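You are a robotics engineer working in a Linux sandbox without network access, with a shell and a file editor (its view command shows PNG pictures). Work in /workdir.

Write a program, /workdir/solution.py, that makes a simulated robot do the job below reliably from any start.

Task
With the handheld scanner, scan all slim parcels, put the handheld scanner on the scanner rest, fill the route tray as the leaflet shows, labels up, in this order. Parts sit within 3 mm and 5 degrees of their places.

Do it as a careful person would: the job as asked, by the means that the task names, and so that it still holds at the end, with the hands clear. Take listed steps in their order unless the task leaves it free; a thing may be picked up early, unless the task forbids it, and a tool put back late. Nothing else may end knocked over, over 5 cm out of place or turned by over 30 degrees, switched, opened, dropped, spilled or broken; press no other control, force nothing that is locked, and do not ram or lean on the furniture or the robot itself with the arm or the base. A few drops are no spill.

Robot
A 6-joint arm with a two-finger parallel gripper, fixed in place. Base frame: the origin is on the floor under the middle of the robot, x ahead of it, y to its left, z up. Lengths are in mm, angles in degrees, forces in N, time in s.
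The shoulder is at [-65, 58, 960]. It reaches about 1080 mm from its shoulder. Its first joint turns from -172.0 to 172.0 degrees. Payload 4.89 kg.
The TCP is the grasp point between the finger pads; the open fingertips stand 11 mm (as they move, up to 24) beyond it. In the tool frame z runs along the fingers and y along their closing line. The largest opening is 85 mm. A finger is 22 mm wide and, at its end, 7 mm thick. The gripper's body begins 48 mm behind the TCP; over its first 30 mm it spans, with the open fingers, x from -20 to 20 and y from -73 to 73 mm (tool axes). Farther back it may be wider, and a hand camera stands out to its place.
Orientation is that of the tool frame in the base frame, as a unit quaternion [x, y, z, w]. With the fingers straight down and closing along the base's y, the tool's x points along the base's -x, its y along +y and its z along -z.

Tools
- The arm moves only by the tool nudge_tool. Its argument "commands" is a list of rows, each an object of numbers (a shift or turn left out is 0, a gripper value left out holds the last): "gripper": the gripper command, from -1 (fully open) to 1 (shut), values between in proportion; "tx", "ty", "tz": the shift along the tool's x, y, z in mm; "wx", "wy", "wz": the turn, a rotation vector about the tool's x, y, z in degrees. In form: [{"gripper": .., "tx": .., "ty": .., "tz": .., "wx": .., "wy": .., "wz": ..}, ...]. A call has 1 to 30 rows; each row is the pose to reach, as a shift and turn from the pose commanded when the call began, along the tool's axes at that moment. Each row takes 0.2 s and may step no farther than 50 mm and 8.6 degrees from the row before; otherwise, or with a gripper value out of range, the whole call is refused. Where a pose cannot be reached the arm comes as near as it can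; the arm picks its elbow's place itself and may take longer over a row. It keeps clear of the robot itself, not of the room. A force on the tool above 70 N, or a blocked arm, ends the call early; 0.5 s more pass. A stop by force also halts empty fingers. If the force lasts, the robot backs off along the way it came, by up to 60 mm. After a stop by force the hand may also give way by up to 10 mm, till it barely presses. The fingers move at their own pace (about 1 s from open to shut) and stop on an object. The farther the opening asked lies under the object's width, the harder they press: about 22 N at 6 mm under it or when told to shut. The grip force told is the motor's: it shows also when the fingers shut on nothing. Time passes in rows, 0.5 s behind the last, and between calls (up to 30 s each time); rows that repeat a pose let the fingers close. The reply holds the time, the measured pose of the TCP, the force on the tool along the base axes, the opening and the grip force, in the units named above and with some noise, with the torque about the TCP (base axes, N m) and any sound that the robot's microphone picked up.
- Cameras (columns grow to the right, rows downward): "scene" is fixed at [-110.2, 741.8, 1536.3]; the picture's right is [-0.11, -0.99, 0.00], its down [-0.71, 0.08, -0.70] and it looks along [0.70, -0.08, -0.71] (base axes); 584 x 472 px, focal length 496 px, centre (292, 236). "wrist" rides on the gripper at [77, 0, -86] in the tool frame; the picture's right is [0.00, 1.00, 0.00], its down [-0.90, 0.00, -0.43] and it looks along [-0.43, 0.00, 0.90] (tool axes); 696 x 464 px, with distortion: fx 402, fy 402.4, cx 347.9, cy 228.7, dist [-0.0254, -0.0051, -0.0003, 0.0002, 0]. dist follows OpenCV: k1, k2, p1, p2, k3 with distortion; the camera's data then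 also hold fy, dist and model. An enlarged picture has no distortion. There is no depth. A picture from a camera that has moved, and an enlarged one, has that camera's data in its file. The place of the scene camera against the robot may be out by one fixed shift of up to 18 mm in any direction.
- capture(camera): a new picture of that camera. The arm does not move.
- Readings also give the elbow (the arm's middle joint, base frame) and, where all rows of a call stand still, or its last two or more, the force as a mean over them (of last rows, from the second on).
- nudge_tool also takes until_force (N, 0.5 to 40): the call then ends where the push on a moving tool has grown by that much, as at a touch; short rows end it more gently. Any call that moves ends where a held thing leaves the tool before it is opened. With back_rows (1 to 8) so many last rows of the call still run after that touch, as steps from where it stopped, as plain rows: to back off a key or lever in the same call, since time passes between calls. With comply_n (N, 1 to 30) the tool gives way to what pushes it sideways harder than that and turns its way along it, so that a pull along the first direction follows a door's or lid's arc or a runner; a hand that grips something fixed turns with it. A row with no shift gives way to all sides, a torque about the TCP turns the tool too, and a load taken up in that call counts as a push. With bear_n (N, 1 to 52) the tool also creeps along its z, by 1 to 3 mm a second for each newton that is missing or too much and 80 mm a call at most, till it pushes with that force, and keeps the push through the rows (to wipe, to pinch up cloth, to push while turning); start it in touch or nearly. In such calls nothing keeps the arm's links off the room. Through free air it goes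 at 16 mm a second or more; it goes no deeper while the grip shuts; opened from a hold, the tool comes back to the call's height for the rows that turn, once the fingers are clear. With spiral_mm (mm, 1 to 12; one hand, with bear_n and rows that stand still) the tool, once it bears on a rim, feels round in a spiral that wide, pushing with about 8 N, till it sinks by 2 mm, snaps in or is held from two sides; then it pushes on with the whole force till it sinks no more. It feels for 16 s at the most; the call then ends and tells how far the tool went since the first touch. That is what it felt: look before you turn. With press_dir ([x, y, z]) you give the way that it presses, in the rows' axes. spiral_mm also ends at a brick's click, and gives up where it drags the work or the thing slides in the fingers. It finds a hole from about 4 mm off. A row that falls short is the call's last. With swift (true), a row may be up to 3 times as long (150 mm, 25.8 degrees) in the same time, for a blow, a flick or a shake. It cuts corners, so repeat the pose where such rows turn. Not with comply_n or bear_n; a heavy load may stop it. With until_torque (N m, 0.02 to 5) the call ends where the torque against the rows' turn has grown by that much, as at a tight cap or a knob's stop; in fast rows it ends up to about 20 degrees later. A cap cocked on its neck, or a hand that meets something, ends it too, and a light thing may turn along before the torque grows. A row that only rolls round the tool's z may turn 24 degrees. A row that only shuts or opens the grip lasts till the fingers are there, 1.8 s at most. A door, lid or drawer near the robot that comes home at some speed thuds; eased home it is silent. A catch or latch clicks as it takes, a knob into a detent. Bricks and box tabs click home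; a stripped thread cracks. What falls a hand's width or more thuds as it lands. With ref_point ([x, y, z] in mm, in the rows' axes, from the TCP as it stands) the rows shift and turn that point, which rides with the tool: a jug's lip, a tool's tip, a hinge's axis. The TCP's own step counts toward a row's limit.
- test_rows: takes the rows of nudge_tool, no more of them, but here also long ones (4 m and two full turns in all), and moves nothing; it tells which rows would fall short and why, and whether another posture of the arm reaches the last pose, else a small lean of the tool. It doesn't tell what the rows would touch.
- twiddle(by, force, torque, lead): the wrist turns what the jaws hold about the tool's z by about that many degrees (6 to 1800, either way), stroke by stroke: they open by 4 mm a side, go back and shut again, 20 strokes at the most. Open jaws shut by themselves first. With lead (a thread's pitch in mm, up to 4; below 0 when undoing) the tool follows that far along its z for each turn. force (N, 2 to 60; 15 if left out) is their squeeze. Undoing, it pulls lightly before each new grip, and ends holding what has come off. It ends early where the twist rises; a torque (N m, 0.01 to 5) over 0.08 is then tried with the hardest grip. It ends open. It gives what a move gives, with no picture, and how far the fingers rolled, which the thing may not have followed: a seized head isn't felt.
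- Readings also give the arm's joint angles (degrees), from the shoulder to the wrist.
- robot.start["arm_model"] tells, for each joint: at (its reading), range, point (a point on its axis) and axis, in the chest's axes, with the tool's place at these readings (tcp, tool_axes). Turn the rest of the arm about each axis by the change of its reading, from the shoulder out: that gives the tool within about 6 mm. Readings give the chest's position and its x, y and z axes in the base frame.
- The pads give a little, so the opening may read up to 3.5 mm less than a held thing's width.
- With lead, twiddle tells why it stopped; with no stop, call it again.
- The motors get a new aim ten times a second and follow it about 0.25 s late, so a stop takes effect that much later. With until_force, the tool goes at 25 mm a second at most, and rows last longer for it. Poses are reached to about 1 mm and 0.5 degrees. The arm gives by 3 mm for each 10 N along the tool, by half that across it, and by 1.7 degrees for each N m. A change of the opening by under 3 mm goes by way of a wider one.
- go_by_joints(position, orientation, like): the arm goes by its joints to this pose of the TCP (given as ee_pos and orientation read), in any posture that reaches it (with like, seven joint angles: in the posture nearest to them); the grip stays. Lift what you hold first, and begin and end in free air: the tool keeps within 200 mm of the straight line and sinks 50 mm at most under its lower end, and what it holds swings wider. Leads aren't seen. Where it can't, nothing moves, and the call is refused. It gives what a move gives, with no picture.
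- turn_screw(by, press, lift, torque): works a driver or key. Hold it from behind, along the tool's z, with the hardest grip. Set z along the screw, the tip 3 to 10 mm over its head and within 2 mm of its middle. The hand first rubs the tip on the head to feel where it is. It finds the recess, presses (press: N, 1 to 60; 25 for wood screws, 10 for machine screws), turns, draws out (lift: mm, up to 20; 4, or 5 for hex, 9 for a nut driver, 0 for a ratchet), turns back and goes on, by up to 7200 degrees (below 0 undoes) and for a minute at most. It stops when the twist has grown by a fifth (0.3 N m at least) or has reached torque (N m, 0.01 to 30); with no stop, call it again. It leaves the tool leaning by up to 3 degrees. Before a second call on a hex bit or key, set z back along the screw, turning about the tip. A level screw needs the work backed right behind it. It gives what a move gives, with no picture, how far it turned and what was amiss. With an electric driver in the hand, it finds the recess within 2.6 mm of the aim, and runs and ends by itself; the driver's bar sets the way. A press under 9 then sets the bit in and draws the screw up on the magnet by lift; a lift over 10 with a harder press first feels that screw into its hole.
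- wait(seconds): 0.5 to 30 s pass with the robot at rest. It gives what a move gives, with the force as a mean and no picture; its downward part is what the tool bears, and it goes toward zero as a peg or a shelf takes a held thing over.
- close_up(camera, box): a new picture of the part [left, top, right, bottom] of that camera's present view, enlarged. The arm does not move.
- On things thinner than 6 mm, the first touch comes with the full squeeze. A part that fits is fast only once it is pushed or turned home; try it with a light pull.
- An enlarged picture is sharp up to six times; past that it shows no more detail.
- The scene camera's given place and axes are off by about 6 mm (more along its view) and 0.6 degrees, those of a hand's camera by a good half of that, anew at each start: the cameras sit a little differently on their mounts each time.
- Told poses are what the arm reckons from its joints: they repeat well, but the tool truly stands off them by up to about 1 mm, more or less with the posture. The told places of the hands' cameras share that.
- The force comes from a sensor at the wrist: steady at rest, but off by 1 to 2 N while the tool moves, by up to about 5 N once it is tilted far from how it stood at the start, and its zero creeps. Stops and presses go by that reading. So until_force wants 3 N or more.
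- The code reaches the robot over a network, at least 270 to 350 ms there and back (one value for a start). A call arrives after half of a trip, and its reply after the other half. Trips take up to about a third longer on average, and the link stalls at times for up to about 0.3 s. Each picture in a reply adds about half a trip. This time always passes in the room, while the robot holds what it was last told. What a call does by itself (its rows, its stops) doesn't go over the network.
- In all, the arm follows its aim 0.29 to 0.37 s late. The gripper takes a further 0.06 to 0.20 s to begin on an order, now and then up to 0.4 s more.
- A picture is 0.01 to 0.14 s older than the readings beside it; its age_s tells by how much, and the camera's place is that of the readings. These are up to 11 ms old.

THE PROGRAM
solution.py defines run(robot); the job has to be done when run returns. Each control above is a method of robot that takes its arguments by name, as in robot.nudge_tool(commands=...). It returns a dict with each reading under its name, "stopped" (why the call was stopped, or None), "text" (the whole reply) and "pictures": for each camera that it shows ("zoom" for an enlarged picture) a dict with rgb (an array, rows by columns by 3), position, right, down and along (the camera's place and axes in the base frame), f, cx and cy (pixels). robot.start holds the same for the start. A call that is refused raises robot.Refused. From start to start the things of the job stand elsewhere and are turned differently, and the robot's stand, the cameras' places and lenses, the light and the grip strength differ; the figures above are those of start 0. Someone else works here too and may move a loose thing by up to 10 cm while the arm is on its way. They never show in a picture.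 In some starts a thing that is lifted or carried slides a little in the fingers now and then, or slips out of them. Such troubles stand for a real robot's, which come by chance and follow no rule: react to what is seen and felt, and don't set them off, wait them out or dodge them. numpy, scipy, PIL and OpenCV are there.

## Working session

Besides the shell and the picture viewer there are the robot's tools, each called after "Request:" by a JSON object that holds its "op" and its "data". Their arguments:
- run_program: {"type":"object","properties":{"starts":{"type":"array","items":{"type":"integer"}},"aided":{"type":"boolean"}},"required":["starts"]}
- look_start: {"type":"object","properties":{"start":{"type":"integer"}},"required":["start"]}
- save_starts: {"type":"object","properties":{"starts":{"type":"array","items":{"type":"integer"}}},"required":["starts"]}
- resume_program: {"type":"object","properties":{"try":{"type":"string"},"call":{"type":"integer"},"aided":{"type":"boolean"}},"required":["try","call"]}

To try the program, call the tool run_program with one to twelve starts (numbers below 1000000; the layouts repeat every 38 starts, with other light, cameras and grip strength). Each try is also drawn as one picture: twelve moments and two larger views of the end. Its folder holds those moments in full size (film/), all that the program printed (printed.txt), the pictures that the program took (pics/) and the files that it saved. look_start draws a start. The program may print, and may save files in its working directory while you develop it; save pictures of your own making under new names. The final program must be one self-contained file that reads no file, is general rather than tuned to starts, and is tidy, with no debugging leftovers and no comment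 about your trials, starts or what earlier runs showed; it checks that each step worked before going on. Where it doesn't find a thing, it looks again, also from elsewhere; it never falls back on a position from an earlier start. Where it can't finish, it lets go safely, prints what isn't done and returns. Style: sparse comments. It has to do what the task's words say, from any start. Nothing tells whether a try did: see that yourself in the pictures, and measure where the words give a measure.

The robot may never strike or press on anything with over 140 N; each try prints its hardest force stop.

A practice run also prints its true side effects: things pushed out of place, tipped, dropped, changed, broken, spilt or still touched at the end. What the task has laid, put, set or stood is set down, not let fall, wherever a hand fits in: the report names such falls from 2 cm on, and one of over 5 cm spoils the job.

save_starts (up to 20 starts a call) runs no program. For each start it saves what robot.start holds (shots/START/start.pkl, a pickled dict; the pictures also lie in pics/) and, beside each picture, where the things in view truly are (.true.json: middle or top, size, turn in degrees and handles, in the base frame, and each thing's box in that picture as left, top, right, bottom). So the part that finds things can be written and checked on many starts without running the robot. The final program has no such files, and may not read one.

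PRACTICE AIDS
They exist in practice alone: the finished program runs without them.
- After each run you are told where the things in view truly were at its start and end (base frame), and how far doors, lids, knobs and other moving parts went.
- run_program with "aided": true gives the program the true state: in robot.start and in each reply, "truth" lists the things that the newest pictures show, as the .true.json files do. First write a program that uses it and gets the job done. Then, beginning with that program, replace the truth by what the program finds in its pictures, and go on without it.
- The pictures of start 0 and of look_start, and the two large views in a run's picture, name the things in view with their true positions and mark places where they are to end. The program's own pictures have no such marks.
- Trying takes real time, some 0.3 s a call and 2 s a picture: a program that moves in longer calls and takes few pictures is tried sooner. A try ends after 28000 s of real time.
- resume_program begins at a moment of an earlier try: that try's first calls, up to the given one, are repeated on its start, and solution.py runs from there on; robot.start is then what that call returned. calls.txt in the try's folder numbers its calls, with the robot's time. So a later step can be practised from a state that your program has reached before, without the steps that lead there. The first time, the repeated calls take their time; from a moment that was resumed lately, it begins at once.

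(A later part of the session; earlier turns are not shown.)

```bash
cd /workdir; ./lg 026_start0 14 30; echo ======; ./lg 026_start0 296 315; echo =====;  ./lg 026_start2 12 30; echo ====; ./lg 026_start2 480 545
```

```text
 [16] track parcel K-37 ok d=[-1.94 -2.04 3.7 0. -0. -2.1 ] share=1.00 n=128 at [448.21 763.29 819.7 -50.63]
 [16] track parcel K-22 ok d=[-0.57 -0.44 3.31 0. -0. -2.19] share=0.75 n=104 at [412.6 932.86 809.31 -50.73]
 [16] track parcel K-14 ok d=[-1.99 1.07 4.01 0. -0. 2.88] share=1.00 n=128 at [384.57 707.12 816.01 -45.65]
 [16] track parcel M-41 ok d=[-0.14 -2.69 5.3 0. -0. 3.02] share=1.00 n=124 at [348.26 875.42 819.3 -45.51]
 [16] track parcel M-18 ok d=[-2.21 -1.88 4.81 0. -0. 1.93] share=1.00 n=128 at [511.09 819.23 814.81 -46.6 ]
 [16] track parcel M-05 ok d=[-0.23 0.99 5.05 0. -0. -3.06] share=0.95 n=120 at [285.01 819.65 813.05 -51.59]
 [19] track stand ok d=[-0.26 -0.44 0. 0. 0. 1.77] share=0.81 n=410 at [826.59 309.86 758. -41.76]
 [19] track scanner ok d=[ 1.66 -2.67 4.44 0. -0. 0.72] share=0.46 n=73 at [ 901.67 244.45 777.94 -131.81]
 [19 t=51] choose: scanner grip [-14. 0. -2.59] z [ 0. 0. -1.] x -1.0 place [72. 0. 19.5 0. 0. 97. ]
 [22 t=62] STOP row 6: touch F=[-0.2 -0.7 1.8] at [910.8 254.2 840.7] w=85.2
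 [22] feel step 5.0 left [-0.21 -0.69 15.35] F=[-0.2 -0.7 1.8] w=85.2
!! scanner: the way down is blocked
 [26] track stand ok d=[0.05 0.02 0. 0. 0. 1.76] share=0.89 n=417 at [826.64 309.84 758. -41.77]
 [28] track scanner ok d=[ 5.16 -0.19 4.89 0. -0. 0.76] share=0.47 n=74 at [ 891.94 251.8 778.39 -131.77]
 [28 t=75] choose: scanner grip [-14. 0. -2.59] z [ 0. 0. -1.] x -1.0 place [72. 0. 19.5 0. 0. 97. ]
======
 [296] feel step 5.0 left [-0.39 -0.18 -0.03] F=[ 0.8 -1.3 1.6] w=14.8
 [298] track stand ok d=[ 1.74 -0.07 0. 0. 0. 0.11] share=0.79 n=195 at [827.95 308.08 758. -41.73]
 [298] track divider 4 ok d=[-0.05 -0.03 -0.99 0. 0. 0.02] share=1.00 n=94 at [809.74 377.87 787.71 -41.71]
 [300] feel step 5.0 left [-0.08 -0.06 0.56] F=[ 0.5 -1.4 1.8] w=14.8
 [301] track divider 4 ok d=[ 0.41 0.13 0. 0. 0. -0.01] share=1.00 n=94 at [810.13 377.7 787.71 -41.72]
 [302] shut w=4.0 f=18.3
 [304] track divider 4 ok d=[-0. 0.19 0. -0. 0. -0. ] share=1.00 n=59 at [809.34 377.62 831.8 -41.69]
 [306] feel step 5.0 left [-0.09 0.16 0.39] F=[ 0.4 -1.8 1.8] w=4.0
 [307] track divider 4 ok d=[-0. 0.05 -0. -0. -0. -0. ] share=1.00 n=59 at [643.58 499.07 830.98 -48.63]
 [307] track route tray ok d=[ 0.13 -0.8 0. 0. -0. -0.05] share=0.52 n=204 at [624.49 577.77 756. -48.5 ]
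 [308] feel step 4.0 left [ 0.4 -0.39 -0.11] F=[ 0.9 -1.4 1.9] w=4.0
 [309 t=594] STOP row 12: touch F=[ 1.1 -1. 1.1] at [614.7 531.9 822.7] w=4.0
 [309] feel step 1.0 left [0.5 0.21 4.99] F=[ 1.1 -1. 1.1] w=4.0
!! divider 4: it met something on the way down
 [311] shut w=4.0 f=17.7
 [313] feel step 5.0 left [ 0.19 -0.07 0.48] F=[ 0.7 -1.6 1.5] w=4.0
=====
 [13 t=32] calibrate_camera: [ 5.3 1.27 -6.73 -0.18 0.46 0.21] tray [625.33 437.66 756. -48.48]
 [16] track parcel K-37 ok d=[-1.94 -2.34 3.99 0. -0. -2.02] share=1.00 n=128 at [447.93 622.43 819.99 -50.5 ]
 [16] track parcel K-22 ok d=[-0.73 -0.78 3.12 0. -0. -2.01] share=0.75 n=104 at [412.04 792.05 809.12 -50.49]
 [16] track parcel K-14 ok d=[-1.9 0.68 3.91 0. -0. 2.98] share=1.00 n=128 at [384.33 566.07 815.91 -45.49]
 [16] track parcel M-41 ok d=[-0.33 -2.97 5.26 0. -0. 3.03] share=1.00 n=124 at [347.77 734.61 819.26 -45.44]
 [16] track parcel M-18 ok d=[-2.07 -1.56 4.38 0. -0. 2.04] share=1.00 n=128 at [511.32 678.72 814.38 -46.44]
 [16] track parcel M-05 ok d=[-0.51 0.66 4.2 0. -0. -3.05] share=1.00 n=124 at [284.48 678.82 812.2 -51.53]
 [19] track stand ok d=[-2.64 2.91 0. 0. 0. -2.87] share=0.84 n=436 at [838.98 142.07 758. -46.35]
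 [19] track scanner ok d=[ 3.5 -2.36 3.05 0. -0. -3.88] share=0.46 n=73 at [ 910. 68.17 776.55 -136.36]
!! scanner: no grip is within reach
 [21] track stand ok d=[-0. 0.07 0. 0. 0. -2.86] share=0.88 n=440 at [839.02 142.13 758. -46.34]
 [23] track scanner ok d=[ 2.2 -1.05 2.81 0. -0. -4.06] share=0.47 n=74 at [ 898.71 81.09 776.31 -136.54]
 [23 t=55] choose: scanner grip [-14. 0. -2.59] z [ 0. 0. -1.] x -1.0 place [72. 0. 19.5 0. 0. 97. ]
 [26 t=67] STOP row 7: touch F=[-0.4 0. -0.5] at [910.4 89.3 830. ] w=85.1
 [26] feel step 5.0 left [ 1.53 -1.42 6.28] F=[-0.4 0. -0.5] w=85.1
!! scanner: the way down is blocked
 [30] track stand ok d=[ 0.15 -0. 0. 0. 0. -2.86] share=0.76 n=434 at [839.13 142.02 758. -46.34]
====
 [482] feel step 5.0 left [-0.4 -0.33 -0.18] F=[ 0.4 -0.6 -0.7] w=52.1
 [483 t=966] STOP row 6: touch F=[ 0. -1.1 0.9] at [673. 384.5 811.8] w=52.1
 [483] feel step 2.0 left [-0.5 -0.13 6.82] F=[ 0. -1.1 0.9] w=52.1
 [486] track route tray ok d=[ 0.05 -0.2 0. 0. -0. -0.13] share=0.75 n=364 at [625.43 437.61 756. -48.51]
 [486] track parcel M-18 ok d=[-0.45 0.31 1.18 0. -0. -0.24] share=1.00 n=128 at [673.06 384.22 813.18 -48.75]
 [486 t=970] sits: parcel M-18 True [-0.45 0.31 1.18 0. -0. -0.24]
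 [486 t=970] choose: parcel M-05 grip [-0. 0. 4.35] z [ 0. 0. -1.] x -1.0 place [72. 76. 54. 0. 0. 0.]
 [490] track parcel M-05 ok d=[-0.86 1.1 -3.51 0. -0. 0.12] share=0.84 n=111 at [284.8 680.18 808.68 -51.41]
 [494] feel step 5.0 left [0.3 0.12 0.07] F=[ 0. -0.6 0.8] w=68.4
!! parcel M-05: the fingers did not get round it
 [498] track parcel M-05 ok d=[-2.28 -1.05 3.94 0. -0. -2.32] share=1.00 n=124 at [359.13 636.82 811.94 -50.83]
 [498 t=995] choose: parcel M-05 grip [-0. 0. 4.35] z [ 0. 0. -1.] x -1.0 place [72. 76. 54. 0. 0. 0.]
 [501] track parcel M-05 ok d=[ 0.91 2.42 -2.92 0. -0. 0.09] share=0.84 n=111 at [361.57 637.64 809.03 -50.74]
 [505] feel step 5.0 left [-0.57 0.26 -0.08] F=[-0.1 -1. 0.9] w=68.4
 [506] track parcel M-05 ok d=[-0.25 0.04 0. 0. -0. -0.05] share=0.75 n=93 at [361.44 637.86 809.03 -50.79]
 [507] shut w=54.0 f=25.1
 [509] track parcel M-05 ok d=[ 0.25 -0.65 -0.97 -0. -0.61 -0.39] share=0.67 n=76 at [361.64 637.59 880.13 -50.76]
 [511] feel step 5.0 left [-0.09 0.55 1.44] F=[ 0.1 -0.1 -0.6] w=54.0
 [512] track parcel M-05 ok d=[-0. 0. 0.01 0. 0.01 -0. ] share=0.68 n=78 at [730.67 435.01 883.1 -48.64]
 [512] track route tray ok d=[ 0.3 0.15 0. 0. -0. 0.29] share=0.74 n=165 at [625.73 437.48 756. -48.22]
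 [516] feel step 5.0 left [0.29 0.25 0.34] F=[ 0.2 -0.7 -0.3] w=54.0
 [517 t=1034] STOP row 6: touch F=[ 0.9 -0.7 1.4] at [730.3 435.8 815.6] w=54.0
 [517] feel step 2.0 left [-0.11 0.45 6.34] F=[ 0.9 -0.7 1.4] w=54.0
 [520] track route tray ok d=[-0.29 -0.01 0. 0. -0. 0.06] share=0.43 n=226 at [625.53 437.69 756. -48.17]
 [520] track parcel M-05 ok d=[-0.39 0.74 0.75 0. -0. 0.02] share=0.96 n=121 at [730.47 435.53 810.75 -48.14]
 [520 t=1038] sits: parcel M-05 True [-0.39 0.74 0.75 0. -0. 0.02]
!! Stopped: the route tray was not found. Not done: put the parcels in the tray; check that the scanner is still on its rest.
```

```bash
cd /workdir && ./lg 026_start1 380 410; echo ======; ./lg 026_start12 395 452 | head -60
```

```text
runs/026_start1/log.txt: [382] feel step 5.0 left [-0.12 0.21 -0.21] F=[-0.2 -0.1 -2.4] w=52.8
runs/026_start1/log.txt: [383 t=798] STOP row 6: touch F=[-0.1 -0.4 -1.1] at [485.6 478.1 815.8] w=52.8
runs/026_start1/log.txt: [383] feel step 2.0 left [-0.12 0.21 6.39] F=[-0.1 -0.4 -1.1] w=52.8
runs/026_start1/log.txt: [386] track route tray ok d=[-0.13 0.21 0. 0. -0. -0.08] share=0.84 n=497 at [591.62 473.15 756. -48.69]
runs/026_start1/log.txt: [386] track parcel K-37 ok d=[-0.19 0.35 0.63 0. -0. 0.12] share=0.74 n=100 at [487.14 477.45 818.63 -48.58]
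runs/026_start1/log.txt: [386 t=802] sits: parcel K-37 True [-0.19 0.35 0.63 0. -0. 0.12]
runs/026_start1/log.txt: [386 t=802] choose: parcel K-22 grip [-0. 0. 2.75] z [ 0. 0. -1.] x -1.0 place [-72. 0. 52. 0. 0. 0.]
runs/026_start1/log.txt: [389] track parcel K-22 FAIL d=[-0.48 1.52 -2.4 0. -0. -0.05] share=0.38 n=71 at [379.42 829.69 806.16 -50.6 ]
runs/026_start1/log.txt: [392] track parcel K-22 ok d=[-0.48 0.26 1.77 0. -0. -1.87] share=0.75 n=104 at [378.89 829.28 807.77 -50.57]
runs/026_start1/log.txt: [392] track parcel K-14 ok d=[-0.24 0.45 -0.48 0. -0. 0.09] share=0.80 n=111 at [350.53 602.35 813.76 -45.54]
runs/026_start1/log.txt: [392] track parcel M-41 ok d=[ 0.59 -0.46 0.06 0. 0. 0.03] share=1.00 n=124 at [314.19 772.19 817.28 134.42]
runs/026_start1/log.txt: [392] track parcel M-18 ok d=[-0.39 0.65 -0.3 0. -0. 0.04] share=1.00 n=119 at [478.52 715.51 812.62 -46.56]
runs/026_start1/log.txt: [392] track parcel M-05 ok d=[-0.61 0.41 -1.03 0. -0. 0.07] share=1.00 n=124 at [250.36 715.98 809.57 -51.59]
runs/026_start1/log.txt: [392 t=817] choose: parcel K-22 grip [-0. 0. 2.75] z [ 0. 0. -1.] x -1.0 place [-72. 0. 52. 0. 0. 0.]
runs/026_start1/log.txt: [396] track parcel K-22 FAIL d=[ 0.03 0.61 -1.09 0. -0. -0.06] share=0.38 n=69 at [379.37 829.65 806.68 -50.62]
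runs/026_start1/log.txt: [399] track parcel K-22 ok d=[ 0.14 0.25 2.25 0. -0. -1.87] share=0.75 n=104 at [378.97 829.17 808.25 -50.56]
runs/026_start1/log.txt: [399] track parcel K-14 ok d=[ 0.1 0.11 0.07 0. -0. -0.04] share=0.81 n=112 at [350.68 602.35 813.82 -45.58]
runs/026_start1/log.txt: [399] track parcel M-41 ok d=[-0.12 -0.21 0.05 0. 0. -0.03] share=1.00 n=124 at [314.43 772.25 817.33 134.39]
runs/026_start1/log.txt: [399] track parcel M-18 ok d=[ 0.09 0.03 0.25 0. -0. -0.02] share=1.00 n=118 at [478.6 715.46 812.87 -46.58]
runs/026_start1/log.txt: [399] track parcel M-05 ok d=[ 0.07 0.24 -0.37 0. -0. -0.03] share=1.00 n=124 at [250.59 716.08 809.2 -51.62]
runs/026_start1/log.txt: [399 t=834] choose: parcel K-22 grip [-0. 0. 2.75] z [ 0. 0. -1.] x -1.0 place [-72. 0. 52. 0. 0. 0.]
runs/026_start1/log.txt: [403] track parcel K-22 FAIL d=[-0.16 0.63 -1.73 0. -0. -0.04] share=0.38 n=69 at [379.35 829.69 806.51 -50.61]
runs/026_start1/log.txt: [406] track parcel K-22 ok d=[-0.02 -0.25 2.95 0. -0. -1.94] share=0.75 n=104 at [378.58 828.85 808.95 -50.63]
runs/026_start1/log.txt: [406] track parcel K-14 ok d=[-0.08 -0.02 -0.25 0. -0. -0.05] share=0.79 n=110 at [350.6 602.4 813.57 -45.63]
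runs/026_start1/log.txt: [406] track parcel M-41 ok d=[ 0.11 -0.07 -0.4 0. 0. 0.01] share=1.00 n=124 at [314.4 772.37 816.93 134.4 ]
runs/026_start1/log.txt: [406] track parcel M-18 ok d=[-0.1 -0. -0.21 0. -0. -0.01] share=1.00 n=118 at [478.53 715.54 812.66 -46.59]
runs/026_start1/log.txt: [406] track parcel M-05 ok d=[-0.12 -0.05 0.08 0. -0. -0.01] share=1.00 n=124 at [250.47 716.14 809.28 -51.63]
runs/026_start1/log.txt:!! parcel K-22: it is not where it was seen
runs/026_start1/log.txt: [408] track parcel K-22 ok d=[-0.26 -0.82 3.81 0. -0. -1.87] share=0.75 n=104 at [377.98 828.67 809.81 -50.56]
runs/026_start1/log.txt: [408] track parcel K-14 ok d=[-0.19 0.05 -0.04 0. -0. 0.05] share=0.79 n=110 at [350.5 602.57 813.53 -45.58]
runs/026_start1/log.txt: [408] track parcel M-41 ok d=[ 0.2 -0.06 -0.37 0. 0. 0.01] share=1.00 n=124 at [314.3 772.56 816.56 134.41]
runs/026_start1/log.txt: [408] track parcel M-18 ok d=[-0.25 0.08 -0.14 0. -0. 0.04] share=1.00 n=117 at [478.42 715.77 812.52 -46.55]
runs/026_start1/log.txt: [408] track parcel M-05 ok d=[-0.18 -0.05 -0.01 0. -0. 0.04] share=1.00 n=124 at [250.32 716.25 809.27 -51.59]
runs/026_start1/log.txt: [408 t=853] choose: parcel K-22 grip [-0. 0. 2.75] z [ 0. 0. -1.] x -1.0 place [-72. 0. 52. 0. 0. 0.]
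runs/026_start10/log.txt: [380] track route tray ok d=[-0.14 -0.69 0. 0. -0. -0. ] share=0.76 n=320 at [660.58 543.34 756. -48.71]
runs/026_start10/log.txt: [380] track parcel K-22 ok d=[ 0.2 -0.15 0.7 0. -0. 0.22] share=0.50 n=84 at [613.08 597.18 808.7 -48.49]
runs/026_start10/log.txt: [380 t=770] sits: parcel K-22 True [ 0.2 -0.15 0.7 0. -0. 0.22]
runs/026_start10/log.txt: [380 t=770] choose: parcel K-14 grip [-0. 0. -3.65] z [ 0. 0. -1.] x -1.0 place [-72. 76. 58. 0. 0. 0.]
runs/026_start10/log.txt: [383] track parcel K-14 ok d=[ 0.64 0.85 -2.88 0. -0. 0.14] share=0.74 n=106 at [420.94 672.41 812.72 -45.7 ]
runs/026_start10/log.txt: [385] feel step 5.0 left [-0.24 0.19 -0.27] F=[-0.5 0.2 -0.2] w=68.4
runs/026_start10/log.txt: [386] track parcel K-14 ok d=[-0.05 -0.02 0. 0. -0. 0.01] share=0.75 n=95 at [420.89 672.43 812.72 -45.69]
runs/026_start10/log.txt: [387] shut w=54.0 f=34.9
runs/026_start10/log.txt: [389] track parcel K-14 ok d=[ 0.27 -0.24 -0.72 0. -0.07 0.03] share=0.73 n=71 at [420.45 671.47 883.89 -45.72]
runs/026_start10/log.txt: [391] feel step 5.0 left [0.01 0.75 0.19] F=[-0.5 -0.1 -1.6] w=54.0
runs/026_start10/log.txt: [392] track parcel K-14 ok d=[ 0.02 -0. -0.02 -0. -0.03 -0.01] share=0.73 n=71 at [670.16 648.27 886.38 -48.58]
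runs/026_start10/log.txt: [392] track route tray ok d=[ 0.59 0.32 0. 0. -0. 0.03] share=0.69 n=156 at [661.21 543.11 756. -48.68]
runs/026_start10/log.txt: [396] feel step 5.0 left [ 0.24 0.46 -0.34] F=[-0.2 0. -1.2] w=54.0
runs/026_start10/log.txt: [397 t=805] STOP row 6: touch F=[-0.3 0.1 0.7] at [670.8 648.4 811.4] w=54.0
runs/026_start10/log.txt: [397] feel step 2.0 left [0.24 0.46 6.26] F=[-0.3 0.1 0.7] w=54.0
runs/026_start10/log.txt: [400] track route tray ok d=[ 0.19 -0.14 0. 0. -0. -0.05] share=0.78 n=459 at [661.23 542.87 756. -48.73]
runs/026_start10/log.txt: [400] track parcel K-14 ok d=[-0.55 0.23 0.79 0. -0. 0.15] share=0.74 n=106 at [670.67 647.68 814.79 -48.57]
runs/026_start10/log.txt: [400 t=809] sits: parcel K-14 True [-0.55 0.23 0.79 0. -0. 0.15]
runs/026_start10/log.txt: [400 t=809] choose: parcel M-41 grip [-0. 0. -3.45] z [ 0. 0. -1.] x -1.0 place [ 72. -76. 60. 0. 0. 0.]
runs/026_start10/log.txt: [404] track parcel M-41 ok d=[ 0.89 -3.25 -4.64 0. 0. -0.09] share=1.00 n=124 at [385.69 843.41 815.27 134.26]
runs/026_start10/log.txt: [408] feel step 5.0 left [ 0.61 -0.01 -0.32] F=[-0.5 0.3 0.4] w=67.2
runs/026_start10/log.txt: [409] track parcel M-41 ok d=[-0.05 0.03 0. 0. 0. 0. ] share=1.00 n=116 at [385.7 843.35 815.27 134.27]
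runs/026_start10/log.txt: [410] shut w=52.8 f=35.0
runs/026_start12/log.txt: [381] track parcel K-22 ok d=[-0.52 1.69 -2.19 0. -0. 0.04] share=0.50 n=84 at [451.14 899.74 806.79 -50.78]
runs/026_start12/log.txt: [385] feel step 5.0 left [ 0.06 -0.03 0.17] F=[-1.6 -0.1 0.4] w=66.4
runs/026_start12/log.txt: [386] track parcel K-22 ok d=[ 0.3 -0.03 0. 0. -0. 0.1 ] share=0.80 n=101 at [451.31 899.49 806.79 -50.68]
runs/026_start12/log.txt: [387] shut w=53.6 f=41.9
runs/026_start12/log.txt: [389] track parcel K-22 ok d=[ 0.15 0.63 -1.71 0. -0.82 0.12] share=0.68 n=85 at [451.1 900.03 876.71 -50.75]
runs/026_start12/log.txt: [391] feel step 5.0 left [-0.08 -0.02 0.07] F=[-1.6 -0.2 -1.4] w=53.6
runs/026_start12/log.txt: [392] track parcel K-22 ok d=[-0.01 0.01 -0.08 0. -0.04 0.03] share=0.68 n=87 at [614.84 597.32 880.44 -49.02]
runs/026_start12/log.txt: [392] track route tray ok d=[-0.31 -0.09 0. 0. -0. 0. ] share=0.82 n=145 at [662.09 543.18 756. -48.8 ]
runs/026_start12/log.txt: [396] feel step 5.0 left [-0.11 0.03 0.29] F=[-1.1 -0.5 -0.8] w=53.6
runs/026_start12/log.txt: [397 t=834] STOP row 5: touch F=[-1.3 0. 1.1] at [619.8 590.6 821.8] w=53.1
runs/026_start12/log.txt: [397] feel step 2.0 left [-0.11 0.23 8.49] F=[-1.3 0. 1.1] w=53.1
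runs/026_start12/log.txt: [398 t=836] STOP row 5: touch F=[-1.3 0. 1.3] at [619.9 590.5 821.7] w=53.1
runs/026_start12/log.txt: [398] feel step 2.0 left [-0.01 0.13 8.39] F=[-1.3 0. 1.3] w=53.1
runs/026_start12/log.txt: [401] track route tray ok d=[-0.07 0.09 0. 0. -0. -0.01] share=0.70 n=356 at [662.11 543.28 756. -48.82]
runs/026_start12/log.txt: [401] track parcel K-22 ok d=[-0.37 -2.43 0.61 0. -0. 1. ] share=0.44 n=79 at [612.63 596.15 808.61 -47.82]
runs/026_start12/log.txt: [401 t=840] sits: parcel K-22 False [-0.37 -2.43 0.61 0. -0. 1. ]
runs/026_start12/log.txt: [401 t=840] choose: parcel K-22 grip [-0. 1.45 6.7 ] z [ 0. -0.07 -1. ] x -1.0 place [-72. 0. 52. 0. 0. 0.]
runs/026_start12/log.txt: [404] track route tray ok d=[ 0.2 -0.1 0. 0. -0. -0.02] share=0.73 n=522 at [662.17 543.07 756. -48.84]
runs/026_start12/log.txt: [404] track parcel K-22 FAIL d=[ 0.03 0.03 -0.24 0. -0. 0.07] share=0.40 n=76 at [612.75 595.96 808.37 -47.77]
runs/026_start12/log.txt: [406] track route tray ok d=[-0.32 0.15 0. 0. -0. 0.02] share=0.92 n=822 at [662.08 543.41 756. -48.82]
runs/026_start12/log.txt: [408] track parcel K-22 ok d=[ 0.19 -0.9 4.12 0. -0. 0.98] share=0.75 n=104 at [612.04 595.54 810.12 -47.84]
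runs/026_start12/log.txt: [408] track parcel K-14 ok d=[-0.57 -0.12 -0.34 0. 0. -0.01] share=1.00 n=128 at [368.16 623.94 809.07 132.03]
runs/026_start12/log.txt: [408] track parcel M-41 ok d=[-0.89 -0.57 -1.03 0. 0. 0.04] share=1.00 n=73 at [387.03 841.65 816.07 134.23]
runs/026_start12/log.txt: [408] track parcel M-18 ok d=[ 1.15 0.21 0.02 0. -0. 0.16] share=1.00 n=67 at [551.17 784.24 812.09 -46.66]
runs/026_start12/log.txt: [408] track parcel M-05 ok d=[-0.47 0.75 -1.74 0. -0. -0.47] share=1.00 n=56 at [322.19 786.94 808.17 -52.26]
runs/026_start12/log.txt: [408 t=854] choose: parcel K-22 grip [-0. 1.45 6.7 ] z [ 0. -0.07 -1. ] x -1.0 place [-72. 0. 52. 0. 0. 0.]
runs/026_start15/log.txt: [382] feel step 5.0 left [-0.04 0.36 -0.22] F=[0.4 0.6 0. ] w=68.4
runs/026_start15/log.txt: [383] track parcel K-14 ok d=[-0.38 0.09 0. 0. -0. 0.07] share=0.77 n=96 at [455.73 637.48 812.77 -45.57]
runs/026_start15/log.txt: [384] shut w=54.0 f=23.9
runs/026_start15/log.txt: [386] track parcel K-14 ok d=[ 0.05 -0. -0.7 0. -0.26 0.08] share=0.77 n=72 at [455.67 636.46 884.3 -45.65]
runs/026_start15/log.txt: [388] feel step 5.0 left [-0.08 -0.2 0.3 ] F=[ 0.6 0.4 -1.8] w=54.0
runs/026_start15/log.txt: [389] track parcel K-14 ok d=[ 0.01 0. -0.03 0. -0.01 0. ] share=0.80 n=73 at [706.11 611.69 886.38 -48.56]
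runs/026_start15/log.txt: [389] track route tray ok d=[-0.64 0.15 0. 0. -0. 0.05] share=0.67 n=139 at [696.37 508.53 756. -48.55]
runs/026_start15/log.txt: [393] feel step 5.0 left [ 0.31 0.21 -0.12] F=[ 0.7 0.5 -1.9] w=54.0
runs/026_start15/log.txt: [394 t=778] STOP row 7: touch F=[ 0.2 0.3 -0.2] at [706.2 613.1 811.1] w=54.0
runs/026_start15/log.txt: [394] feel step 2.0 left [0.51 0.31 6.18] F=[ 0.2 0.3 -0.2] w=54.0
runs/026_start15/log.txt: [397] track route tray ok d=[ 0.23 -0.2 0. 0. -0. -0.17] share=0.70 n=406 at [696.37 508.22 756. -48.72]
runs/026_start15/log.txt: [397] track parcel K-14 ok d=[-0.17 0.11 0.94 0. -0. 0.14] share=0.74 n=105 at [705.95 612.67 814.94 -48.58]
runs/026_start15/log.txt: [397 t=782] sits: parcel K-14 True [-0.17 0.11 0.94 0. -0. 0.14]
runs/026_start15/log.txt: [397 t=782] choose: parcel M-41 grip [-0. 0. -3.45] z [ 0. 0. -1.] x -1.0 place [ 72. -76. 60. 0. 0. 0.]
runs/026_start15/log.txt: [401] track parcel M-41 ok d=[ 1.14 -2.02 -3.98 0. 0. -0.03] share=1.00 n=124 at [420.23 807.6 814.63 134.36]
runs/026_start15/log.txt: [403] feel step 5.0 left [0.07 0.1 0.22] F=[0.5 0.3 0. ] w=67.2
runs/026_start15/log.txt: [404] track parcel M-41 ok d=[ 0.06 -0.01 0. 0. 0. -0.04] share=1.00 n=97 at [420.2 807.65 814.63 134.31]
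runs/026_start15/log.txt: [405] shut w=52.8 f=24.2
runs/026_start15/log.txt: [407] track parcel M-41 ok d=[ 0.2 -0.08 -0.46 0. -0.01 0.16] share=1.00 n=79 at [419.61 807.58 885.76 134.34]
runs/026_start15/log.txt: [410] feel step 5.0 left [-0.27 0.42 0.53] F=[ 0.5 0.6 -2. ] w=52.8
======
 [396] feel step 5.0 left [-0.11 0.03 0.29] F=[-1.1 -0.5 -0.8] w=53.6
 [397 t=834] STOP row 5: touch F=[-1.3 0. 1.1] at [619.8 590.6 821.8] w=53.1
 [397] feel step 2.0 left [-0.11 0.23 8.49] F=[-1.3 0. 1.1] w=53.1
 [398 t=836] STOP row 5: touch F=[-1.3 0. 1.3] at [619.9 590.5 821.7] w=53.1
 [398] feel step 2.0 left [-0.01 0.13 8.39] F=[-1.3 0. 1.3] w=53.1
 [401] track route tray ok d=[-0.07 0.09 0. 0. -0. -0.01] share=0.70 n=356 at [662.11 543.28 756. -48.82]
 [401] track parcel K-22 ok d=[-0.37 -2.43 0.61 0. -0. 1. ] share=0.44 n=79 at [612.63 596.15 808.61 -47.82]
 [401 t=840] sits: parcel K-22 False [-0.37 -2.43 0.61 0. -0. 1. ]
 [401 t=840] choose: parcel K-22 grip [-0. 1.45 6.7 ] z [ 0. -0.07 -1. ] x -1.0 place [-72. 0. 52. 0. 0. 0.]
 [404] track route tray ok d=[ 0.2 -0.1 0. 0. -0. -0.02] share=0.73 n=522 at [662.17 543.07 756. -48.84]
 [404] track parcel K-22 FAIL d=[ 0.03 0.03 -0.24 0. -0. 0.07] share=0.40 n=76 at [612.75 595.96 808.37 -47.77]
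 [406] track route tray ok d=[-0.32 0.15 0. 0. -0. 0.02] share=0.92 n=822 at [662.08 543.41 756. -48.82]
 [408] track parcel K-22 ok d=[ 0.19 -0.9 4.12 0. -0. 0.98] share=0.75 n=104 at [612.04 595.54 810.12 -47.84]
 [408] track parcel K-14 ok d=[-0.57 -0.12 -0.34 0. 0. -0.01] share=1.00 n=128 at [368.16 623.94 809.07 132.03]
 [408] track parcel M-41 ok d=[-0.89 -0.57 -1.03 0. 0. 0.04] share=1.00 n=73 at [387.03 841.65 816.07 134.23]
 [408] track parcel M-18 ok d=[ 1.15 0.21 0.02 0. -0. 0.16] share=1.00 n=67 at [551.17 784.24 812.09 -46.66]
 [408] track parcel M-05 ok d=[-0.47 0.75 -1.74 0. -0. -0.47] share=1.00 n=56 at [322.19 786.94 808.17 -52.26]
 [408 t=854] choose: parcel K-22 grip [-0. 1.45 6.7 ] z [ 0. -0.07 -1. ] x -1.0 place [-72. 0. 52. 0. 0. 0.]
 [411] track route tray ok d=[ 0.18 -0.11 0. 0. -0. -0.03] share=0.49 n=464 at [662.12 543.2 756. -48.85]
 [411] track parcel K-22 ok d=[-0.02 0.8 -1.98 0. -0. 0.03] share=0.42 n=78 at [612.69 595.92 808.14 -47.84]
 [411 t=862] sits: parcel K-22 False [-0.22 -2.54 0.14 0. -0. 1.01]
 [415] feel step 5.0 left [-0.36 0.01 -0.54] F=[0.1 0. 0. ] w=66.4
 [416] track parcel K-22 ok d=[ 0.26 0.02 0. 0. -0. 0.05] share=0.49 n=69 at [612.88 595.73 808.14 -47.8 ]
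 [417] shut w=52.8 f=41.7
 [419] track parcel K-22 ok d=[ 1.15 -2.63 -5.69 -0.03 5.52 -2.21] share=0.52 n=59 at [612.13 593.51 874.92 -50. ]
 [421] track parcel K-22 ok d=[-0.47 4.66 -7.71 0.02 5.4 4.94] share=0.50 n=57 at [617.85 601.36 871.93 -44.21]
 [421] track route tray ok d=[ 1.49 -1.83 0. 0. -0. -0.98] share=0.45 n=160 at [661.72 540.88 756. -49.83]
 [423] track parcel K-22 ok d=[ 1.45 -0.21 -2.61 -0.01 1.09 -0.47] share=0.51 n=60 at [615.78 595.1 877.44 -50.39]
 [423] track route tray ok d=[-1.22 1.63 0. 0. -0. 0.99] share=0.77 n=219 at [662.18 542.86 756. -48.84]
 [426] feel step 5.0 left [ 0.19 -0.29 -0.16] F=[ 0.1 -0.3 -0.3] w=51.9
 [427 t=891] STOP row 6: touch F=[0.3 0. 0.3] at [609.8 600.4 830.7] w=51.9
 [427] feel step 2.0 left [ 0.39 -0.29 7.04] F=[0.3 0. 0.3] w=51.9
 [430] track route tray ok d=[-0.1 0.18 0. 0. -0. -0.01] share=0.56 n=524 at [662.25 543.05 756. -48.84]
 [430] track parcel K-22 ok d=[ 4.26 -1.71 0.63 0. -0. -1.91] share=0.59 n=91 at [616.38 592.93 808.63 -50.75]
 [430 t=895] sits: parcel K-22 False [ 4.26 -1.71 0.63 0. -0. -1.91]
 [430 t=895] choose: parcel K-22 grip [-0. 1.45 6.7 ] z [ 0. -0.07 -1. ] x -1.0 place [-72. 0. 52. 0. 0. 0.]
 [433] track route tray ok d=[-0.1 -0.07 0. 0. -0. -0.01] share=0.82 n=563 at [662.13 543.08 756. -48.85]
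 [433] track parcel K-22 FAIL d=[-0.03 -0.54 -0.07 0. -0. -0.58] share=0.35 n=72 at [615.83 592.65 808.55 -51.34]
 [435] track route tray ok d=[-0.23 0.27 0. 0. -0. 0.09] share=0.92 n=822 at [662.18 543.43 756. -48.76]
 [437] track parcel K-22 ok d=[-0.19 -1.75 4.7 0. -0. -2.63] share=0.75 n=104 at [614.8 592.24 810.7 -51.39]
 [437] track parcel K-14 ok d=[ 0.35 0.07 0.33 0. 0. -0.06] share=1.00 n=128 at [367.87 624.15 809.39 131.97]
 [437] track parcel M-41 ok d=[ 1.01 -0.28 -0.58 0. 0. 0.03] share=1.00 n=69 at [386.52 842.58 815.49 134.26]
 [437] track parcel M-18 ok d=[-0.4 0.07 0.18 0. -0. 0.1 ] share=1.00 n=70 at [550.95 784.58 812.27 -46.56]
 [437] track parcel M-05 ok d=[ 1.09 -0.58 2.03 0. -0. 0.29] share=0.97 n=50 at [322.4 785.72 810.2 -51.97]
 [437 t=909] choose: parcel K-22 grip [-0. 1.45 6.7 ] z [ 0. -0.07 -1. ] x -1.0 place [-72. 0. 52. 0. 0. 0.]
 [440] track route tray ok d=[ 0.43 -0.41 0. 0. -0. -0.08] share=0.75 n=506 at [662.15 542.84 756. -48.84]
 [440] track parcel K-22 FAIL d=[ 0.06 1.2 -2.03 0. -0. 0.09] share=0.35 n=72 at [615.82 592.41 808.67 -51.38]
 [442] track route tray ok d=[-0.65 0.5 0. 0. -0. 0.05] share=0.95 n=844 at [662.11 543.66 756. -48.8 ]
 [444] track parcel K-22 FAIL d=[ 1.9 -0.56 3.54 0. -0. 0.77] share=1.00 n=124 at [368.36 624.11 809.54 -48.03]
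 [444] track parcel K-22 ok d=[ 0.5 -3.54 4.17 0. -0. -2.49] share=0.75 n=104 at [615.44 592.41 810.17 -51.29]
 [444] track parcel K-14 ok d=[-0.35 -0.33 0.13 0. 0. 0.01] share=1.00 n=128 at [368.35 624.11 809.52 131.99]
 [444] track parcel M-41 ok d=[-0.06 -0.52 -0.29 0. 0. -0.02] share=1.00 n=69 at [386.93 842.9 815.21 134.24]
 [444] track parcel M-18 ok d=[ 0.26 0.4 -0.16 0. -0. -0.06] share=1.00 n=69 at [551.42 784.66 812.11 -46.62]
 [444] track parcel M-05 ok d=[ 0.25 0.48 -0.02 0. -0. -0.11] share=1.00 n=52 at [322.92 785.83 810.18 -52.08]
 [444 t=926] choose: parcel K-22 grip [-0. 1.45 6.7 ] z [ 0. -0.07 -1. ] x -1.0 place [-72. 0. 52. 0. 0. 0.]
 [447] track route tray ok d=[ 0.44 -0.37 0. 0. -0. -0.05] share=0.72 n=513 at [662.12 543.08 756. -48.85]
 [447] track parcel K-22 FAIL d=[-0.25 0.73 -1.92 0. -0. -0.02] share=0.36 n=73 at [615.91 592.52 808.25 -51.36]
 [449] track route tray ok d=[-0.14 0.32 0. 0. -0. 0.05] share=0.94 n=840 at [662.27 543.39 756. -48.8 ]
 [451] track parcel K-22 ok d=[-0.47 -0.39 4.56 0. -0. -2.52] share=0.75 n=104 at [614.99 592.24 810.56 -51.31]
 [451] track parcel K-14 ok d=[ 0.1 0.29 -0.05 0. 0. 0.01] share=1.00 n=128 at [368.07 623.99 809.48 132. ]
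```

```bash
cd /workdir && sed -i 's|runs/$1\*/log.txt|runs/$1/log.txt|' lg && grep -n "track stand\|!!\|STOP.*left" runs/026_start12/log.txt | grep -v "FAIL.*share=0.0" | cut -c1-170 | head -50; ./lg 026_start12 60 95; ./lg 026_start12 290 320
```

```text
13:    [19] track stand ok d=[-2.22 -1.41  0.    0.    0.   -2.01] share=0.80 n=428 at [853.19 267.41 758.   -45.8 ]
22:    [22] track stand ok d=[ 0.05  0.03  0.    0.   -0.    0.03] share=0.99 n=303 at [853.25 267.39 758.   -45.77]
61:      [77 t=169] STOP stopped in row 6: the held thing left the tool; the  F=[-0.2  0.   0.8] at [716.7 497.8 826.4] w=0.0
62:!! scanner: the arm stopped short (stopped in row 6: the held thing left the tool; the commanded pose is now the measured one)
160:    [213] track stand ok d=[-0.26 -0.33  0.    0.   -0.   -0.05] share=0.99 n=160 at [852.84 267.35 758.   -45.82]
164:    [221] track stand ok d=[ 0.4   0.14  0.    0.   -0.   -0.07] share=0.91 n=288 at [853.21 267.16 758.   -45.89]
169:    [225] track stand ok d=[-0.29 -0.39  0.    0.   -0.   -0.06] share=1.00 n=286 at [852.73 267.09 758.   -45.95]
187:    [245] track stand ok d=[ 0.06  0.2   0.    0.   -0.    0.04] share=0.99 n=278 at [852.92 267.19 758.   -45.9 ]
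205:    [269] track stand ok d=[-0.1  -0.03  0.    0.   -0.    0.02] share=1.00 n=270 at [852.83 267.24 758.   -45.89]
223:    [294] track stand ok d=[ 0.49  0.29  0.    0.   -0.    0.05] share=0.94 n=214 at [853.38 267.09 758.   -45.84]
228:!! divider 4: it has slipped
229:      [301 t=622] STOP stopped in row 1: the held thing left the tool; the  F=[1.3 0.  0.6] at [810.  369.5 844.5] w=0.0
234:    [308] track stand FAIL d=[ 2.87 -5.98  0.    0.   -0.   -2.46] share=0.10 n=28 at [851.1  260.87 758.   -48.31]
239:    [310] track stand ok d=[-1.78  2.28  0.    0.    0.    1.93] share=0.96 n=349 at [850.52 252.22 758.   -41.82]
243:    [316] track stand ok d=[ 0.37 -1.14  0.    0.    0.    0.5 ] share=0.46 n=109 at [850.04 251.13 758.   -41.32]
269:    [341] track stand ok d=[ 0.13  1.11  0.    0.    0.   -0.57] share=0.81 n=176 at [850.87 251.87 758.   -41.88]
372:!! parcel K-22: it is not where it was seen
409:!! parcel K-22: it is not where it was seen
446:!! parcel K-22: it is not where it was seen
483:!! parcel K-22: it is not where it was seen
521:!! parcel K-22: it is not where it was seen
557:!! parcel K-22: it is not where it was seen
558:!! Stopped: the parcel K-22 could not be put in its place. Not done: put the parcels in the tray; check that the scanner is still on its rest.
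 [63] feel step 5.0 left [-0.05 0.35 0.47] F=[-0.6 0. -0.8] w=74.8
 [64 t=148] STOP row 7: touch F=[-0.4 -0.1 -0.4] at [715.3 495.7 779.3] w=74.8
 [64] feel step 2.0 left [ 0.15 -0.35 5.87] F=[-0.4 -0.1 -0.4] w=74.8
 [67] track route tray ok d=[ 0.55 -0.01 0. 0. -0. 0.04] share=0.82 n=223 at [662.21 543.35 756. -48.75]
 [67] track scanner ok d=[ 1.04 -0.04 -0.13 0. 0. -0.02] share=1.00 n=80 at [710.4 489.96 775.37 48.23]
 [67 t=152] choose: scanner grip [10.24 0. 1.11] z [ 0.57 -0. -0.82] x 0.8 place [72. 0. 19.5 0. 0. 97. ]
 [70] track route tray ok d=[-0. -0.16 0. 0. -0. 0.02] share=0.88 n=232 at [662.09 543.25 756. -48.73]
 [70] track scanner ok d=[-0.02 -0.03 0.08 0. 0. -0.01] share=1.00 n=76 at [710.31 489.84 775.45 48.23]
 [74] feel step 5.0 left [0.57 0.03 0.54] F=[-0.6 -0.3 1.2] w=85.3
 [75] track scanner ok d=[ 0.03 0. 0. 0. 0. -0.01] share=1.00 n=64 at [710.33 489.86 775.45 48.22]
 [76] shut w=75.1 f=43.1
 [77 t=169] STOP row 6: the held thing left the tool; the F=[-0.2 0. 0.8] at [716.7 497.8 826.4] w=0.0
!! scanner: the arm stopped short (row 6: the held thing left the tool; the commanded pose is now the measured one)
 [78] shut w=0.0 f=35.0
 [82] track scanner ok d=[-1.72 -0.98 1.87 0. 0. 3.71] share=1.00 n=118 at [714.3 492.84 775.37 46.98]
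 [82 t=182] choose: scanner grip [10.24 0. 1.11] z [ 0.57 -0. -0.82] x 0.8 place [72. 0. 19.5 0. 0. 97. ]
 [85] feel step 5.0 left [0.02 0.28 0.22] F=[-0.3 0.3 1.4] w=85.3
 [87] track route tray ok d=[ 0.23 -0.09 0. 0. -0. -0.05] share=0.83 n=185 at [662.17 543.02 756. -48.79]
 [87] track scanner ok d=[-0.43 -0.03 0.02 0. 0. 0.04] share=1.00 n=76 at [714.07 492.23 775.39 46.96]
 [89] feel step 5.0 left [-0.25 -0.21 0.6 ] F=[0. 0.3 1.7] w=85.3
 [90] track scanner ok d=[0.08 0.2 0. 0. 0. 0.04] share=1.00 n=64 at [713.97 492.42 775.39 47.01]
 [91] shut w=75.1 f=41.3
 [93] track scanner ok d=[ 0.28 0.08 -0.24 0. 0.31 0.01] share=1.00 n=65 at [714.99 492.61 824.29 46.89]
 [292] feel step 5.0 left [-0.25 0.23 0.17] F=[ 1.2 -0.4 1. ] w=14.8
 [294] track stand ok d=[ 0.49 0.29 0. 0. -0. 0.05] share=0.94 n=214 at [853.38 267.09 758. -45.84]
 [294] track divider 4 ok d=[ 0.13 -0.02 -0.5 0. -0. -0.03] share=1.00 n=94 at [840.36 337.9 788.2 -45.88]
 [296] feel step 5.0 left [-0.51 -0.1 -0.43] F=[ 1.5 -0.3 1.2] w=14.8
 [297] track divider 4 ok d=[ 0.32 -0.16 0. 0. -0. 0.02] share=1.00 n=94 at [840.46 337.57 788.2 -45.86]
 [298] shut w=4.1 f=39.5
!! divider 4: it has slipped
 [301 t=622] STOP row 1: the held thing left the tool; the F=[1.3 0. 0.6] at [810. 369.5 844.5] w=0.0
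 [301] shut w=0.0 f=34.8
 [304] track divider 4 ok d=[-0.68 0.07 0. 0. -0. -0.47] share=0.50 n=47 at [840.75 340.35 784. -45.92]
 [304 t=630] choose: divider 4 grip [-44.02 0. 11.33] z [ 0.57 -0. -0.82] x 0.8 place [ 72. -38. 30. 0. 0. 0.]
 [306] feel step 5.0 left [-0.03 0.03 -0.03] F=[1.1 0. 1.2] w=85.3
 [308] track stand FAIL d=[ 2.87 -5.98 0. 0. -0. -2.46] share=0.10 n=28 at [851.1 260.87 758. -48.31]
 [308] track divider 4 FAIL d=[ 6.89 -1.04 11. 0. -0. -0.51] share=0.19 n=23 at [844.8 334.68 795. -46.43]
 [310] track stand ok d=[-1.78 2.28 0. 0. 0. 1.93] share=0.96 n=349 at [850.52 252.22 758. -41.82]
 [312] track divider 4 ok d=[-0.91 -0.32 0. 0. 0. 1.33] share=0.67 n=48 at [833. 323.78 784. -41.83]
 [312 t=650] choose: divider 4 grip [-44.02 0. 11.33] z [ 0.57 -0. -0.82] x 0.8 place [ 72. -38. 30. 0. 0. 0.]
 [314] feel step 5.0 left [ 0.7 0.16 -0.53] F=[ 1.4 -0.5 1. ] w=14.8
 [316] track stand ok d=[ 0.37 -1.14 0. 0. 0. 0.5 ] share=0.46 n=109 at [850.04 251.13 758. -41.32]
 [316] track divider 4 ok d=[ 1.12 -0.25 4.33 0. 0. -0.39] share=1.00 n=94 at [832.57 321.6 788.33 -41.72]
 [320] feel step 5.0 left [ 0.09 0.4 -0.07] F=[1.1 0. 1.2] w=14.8
```

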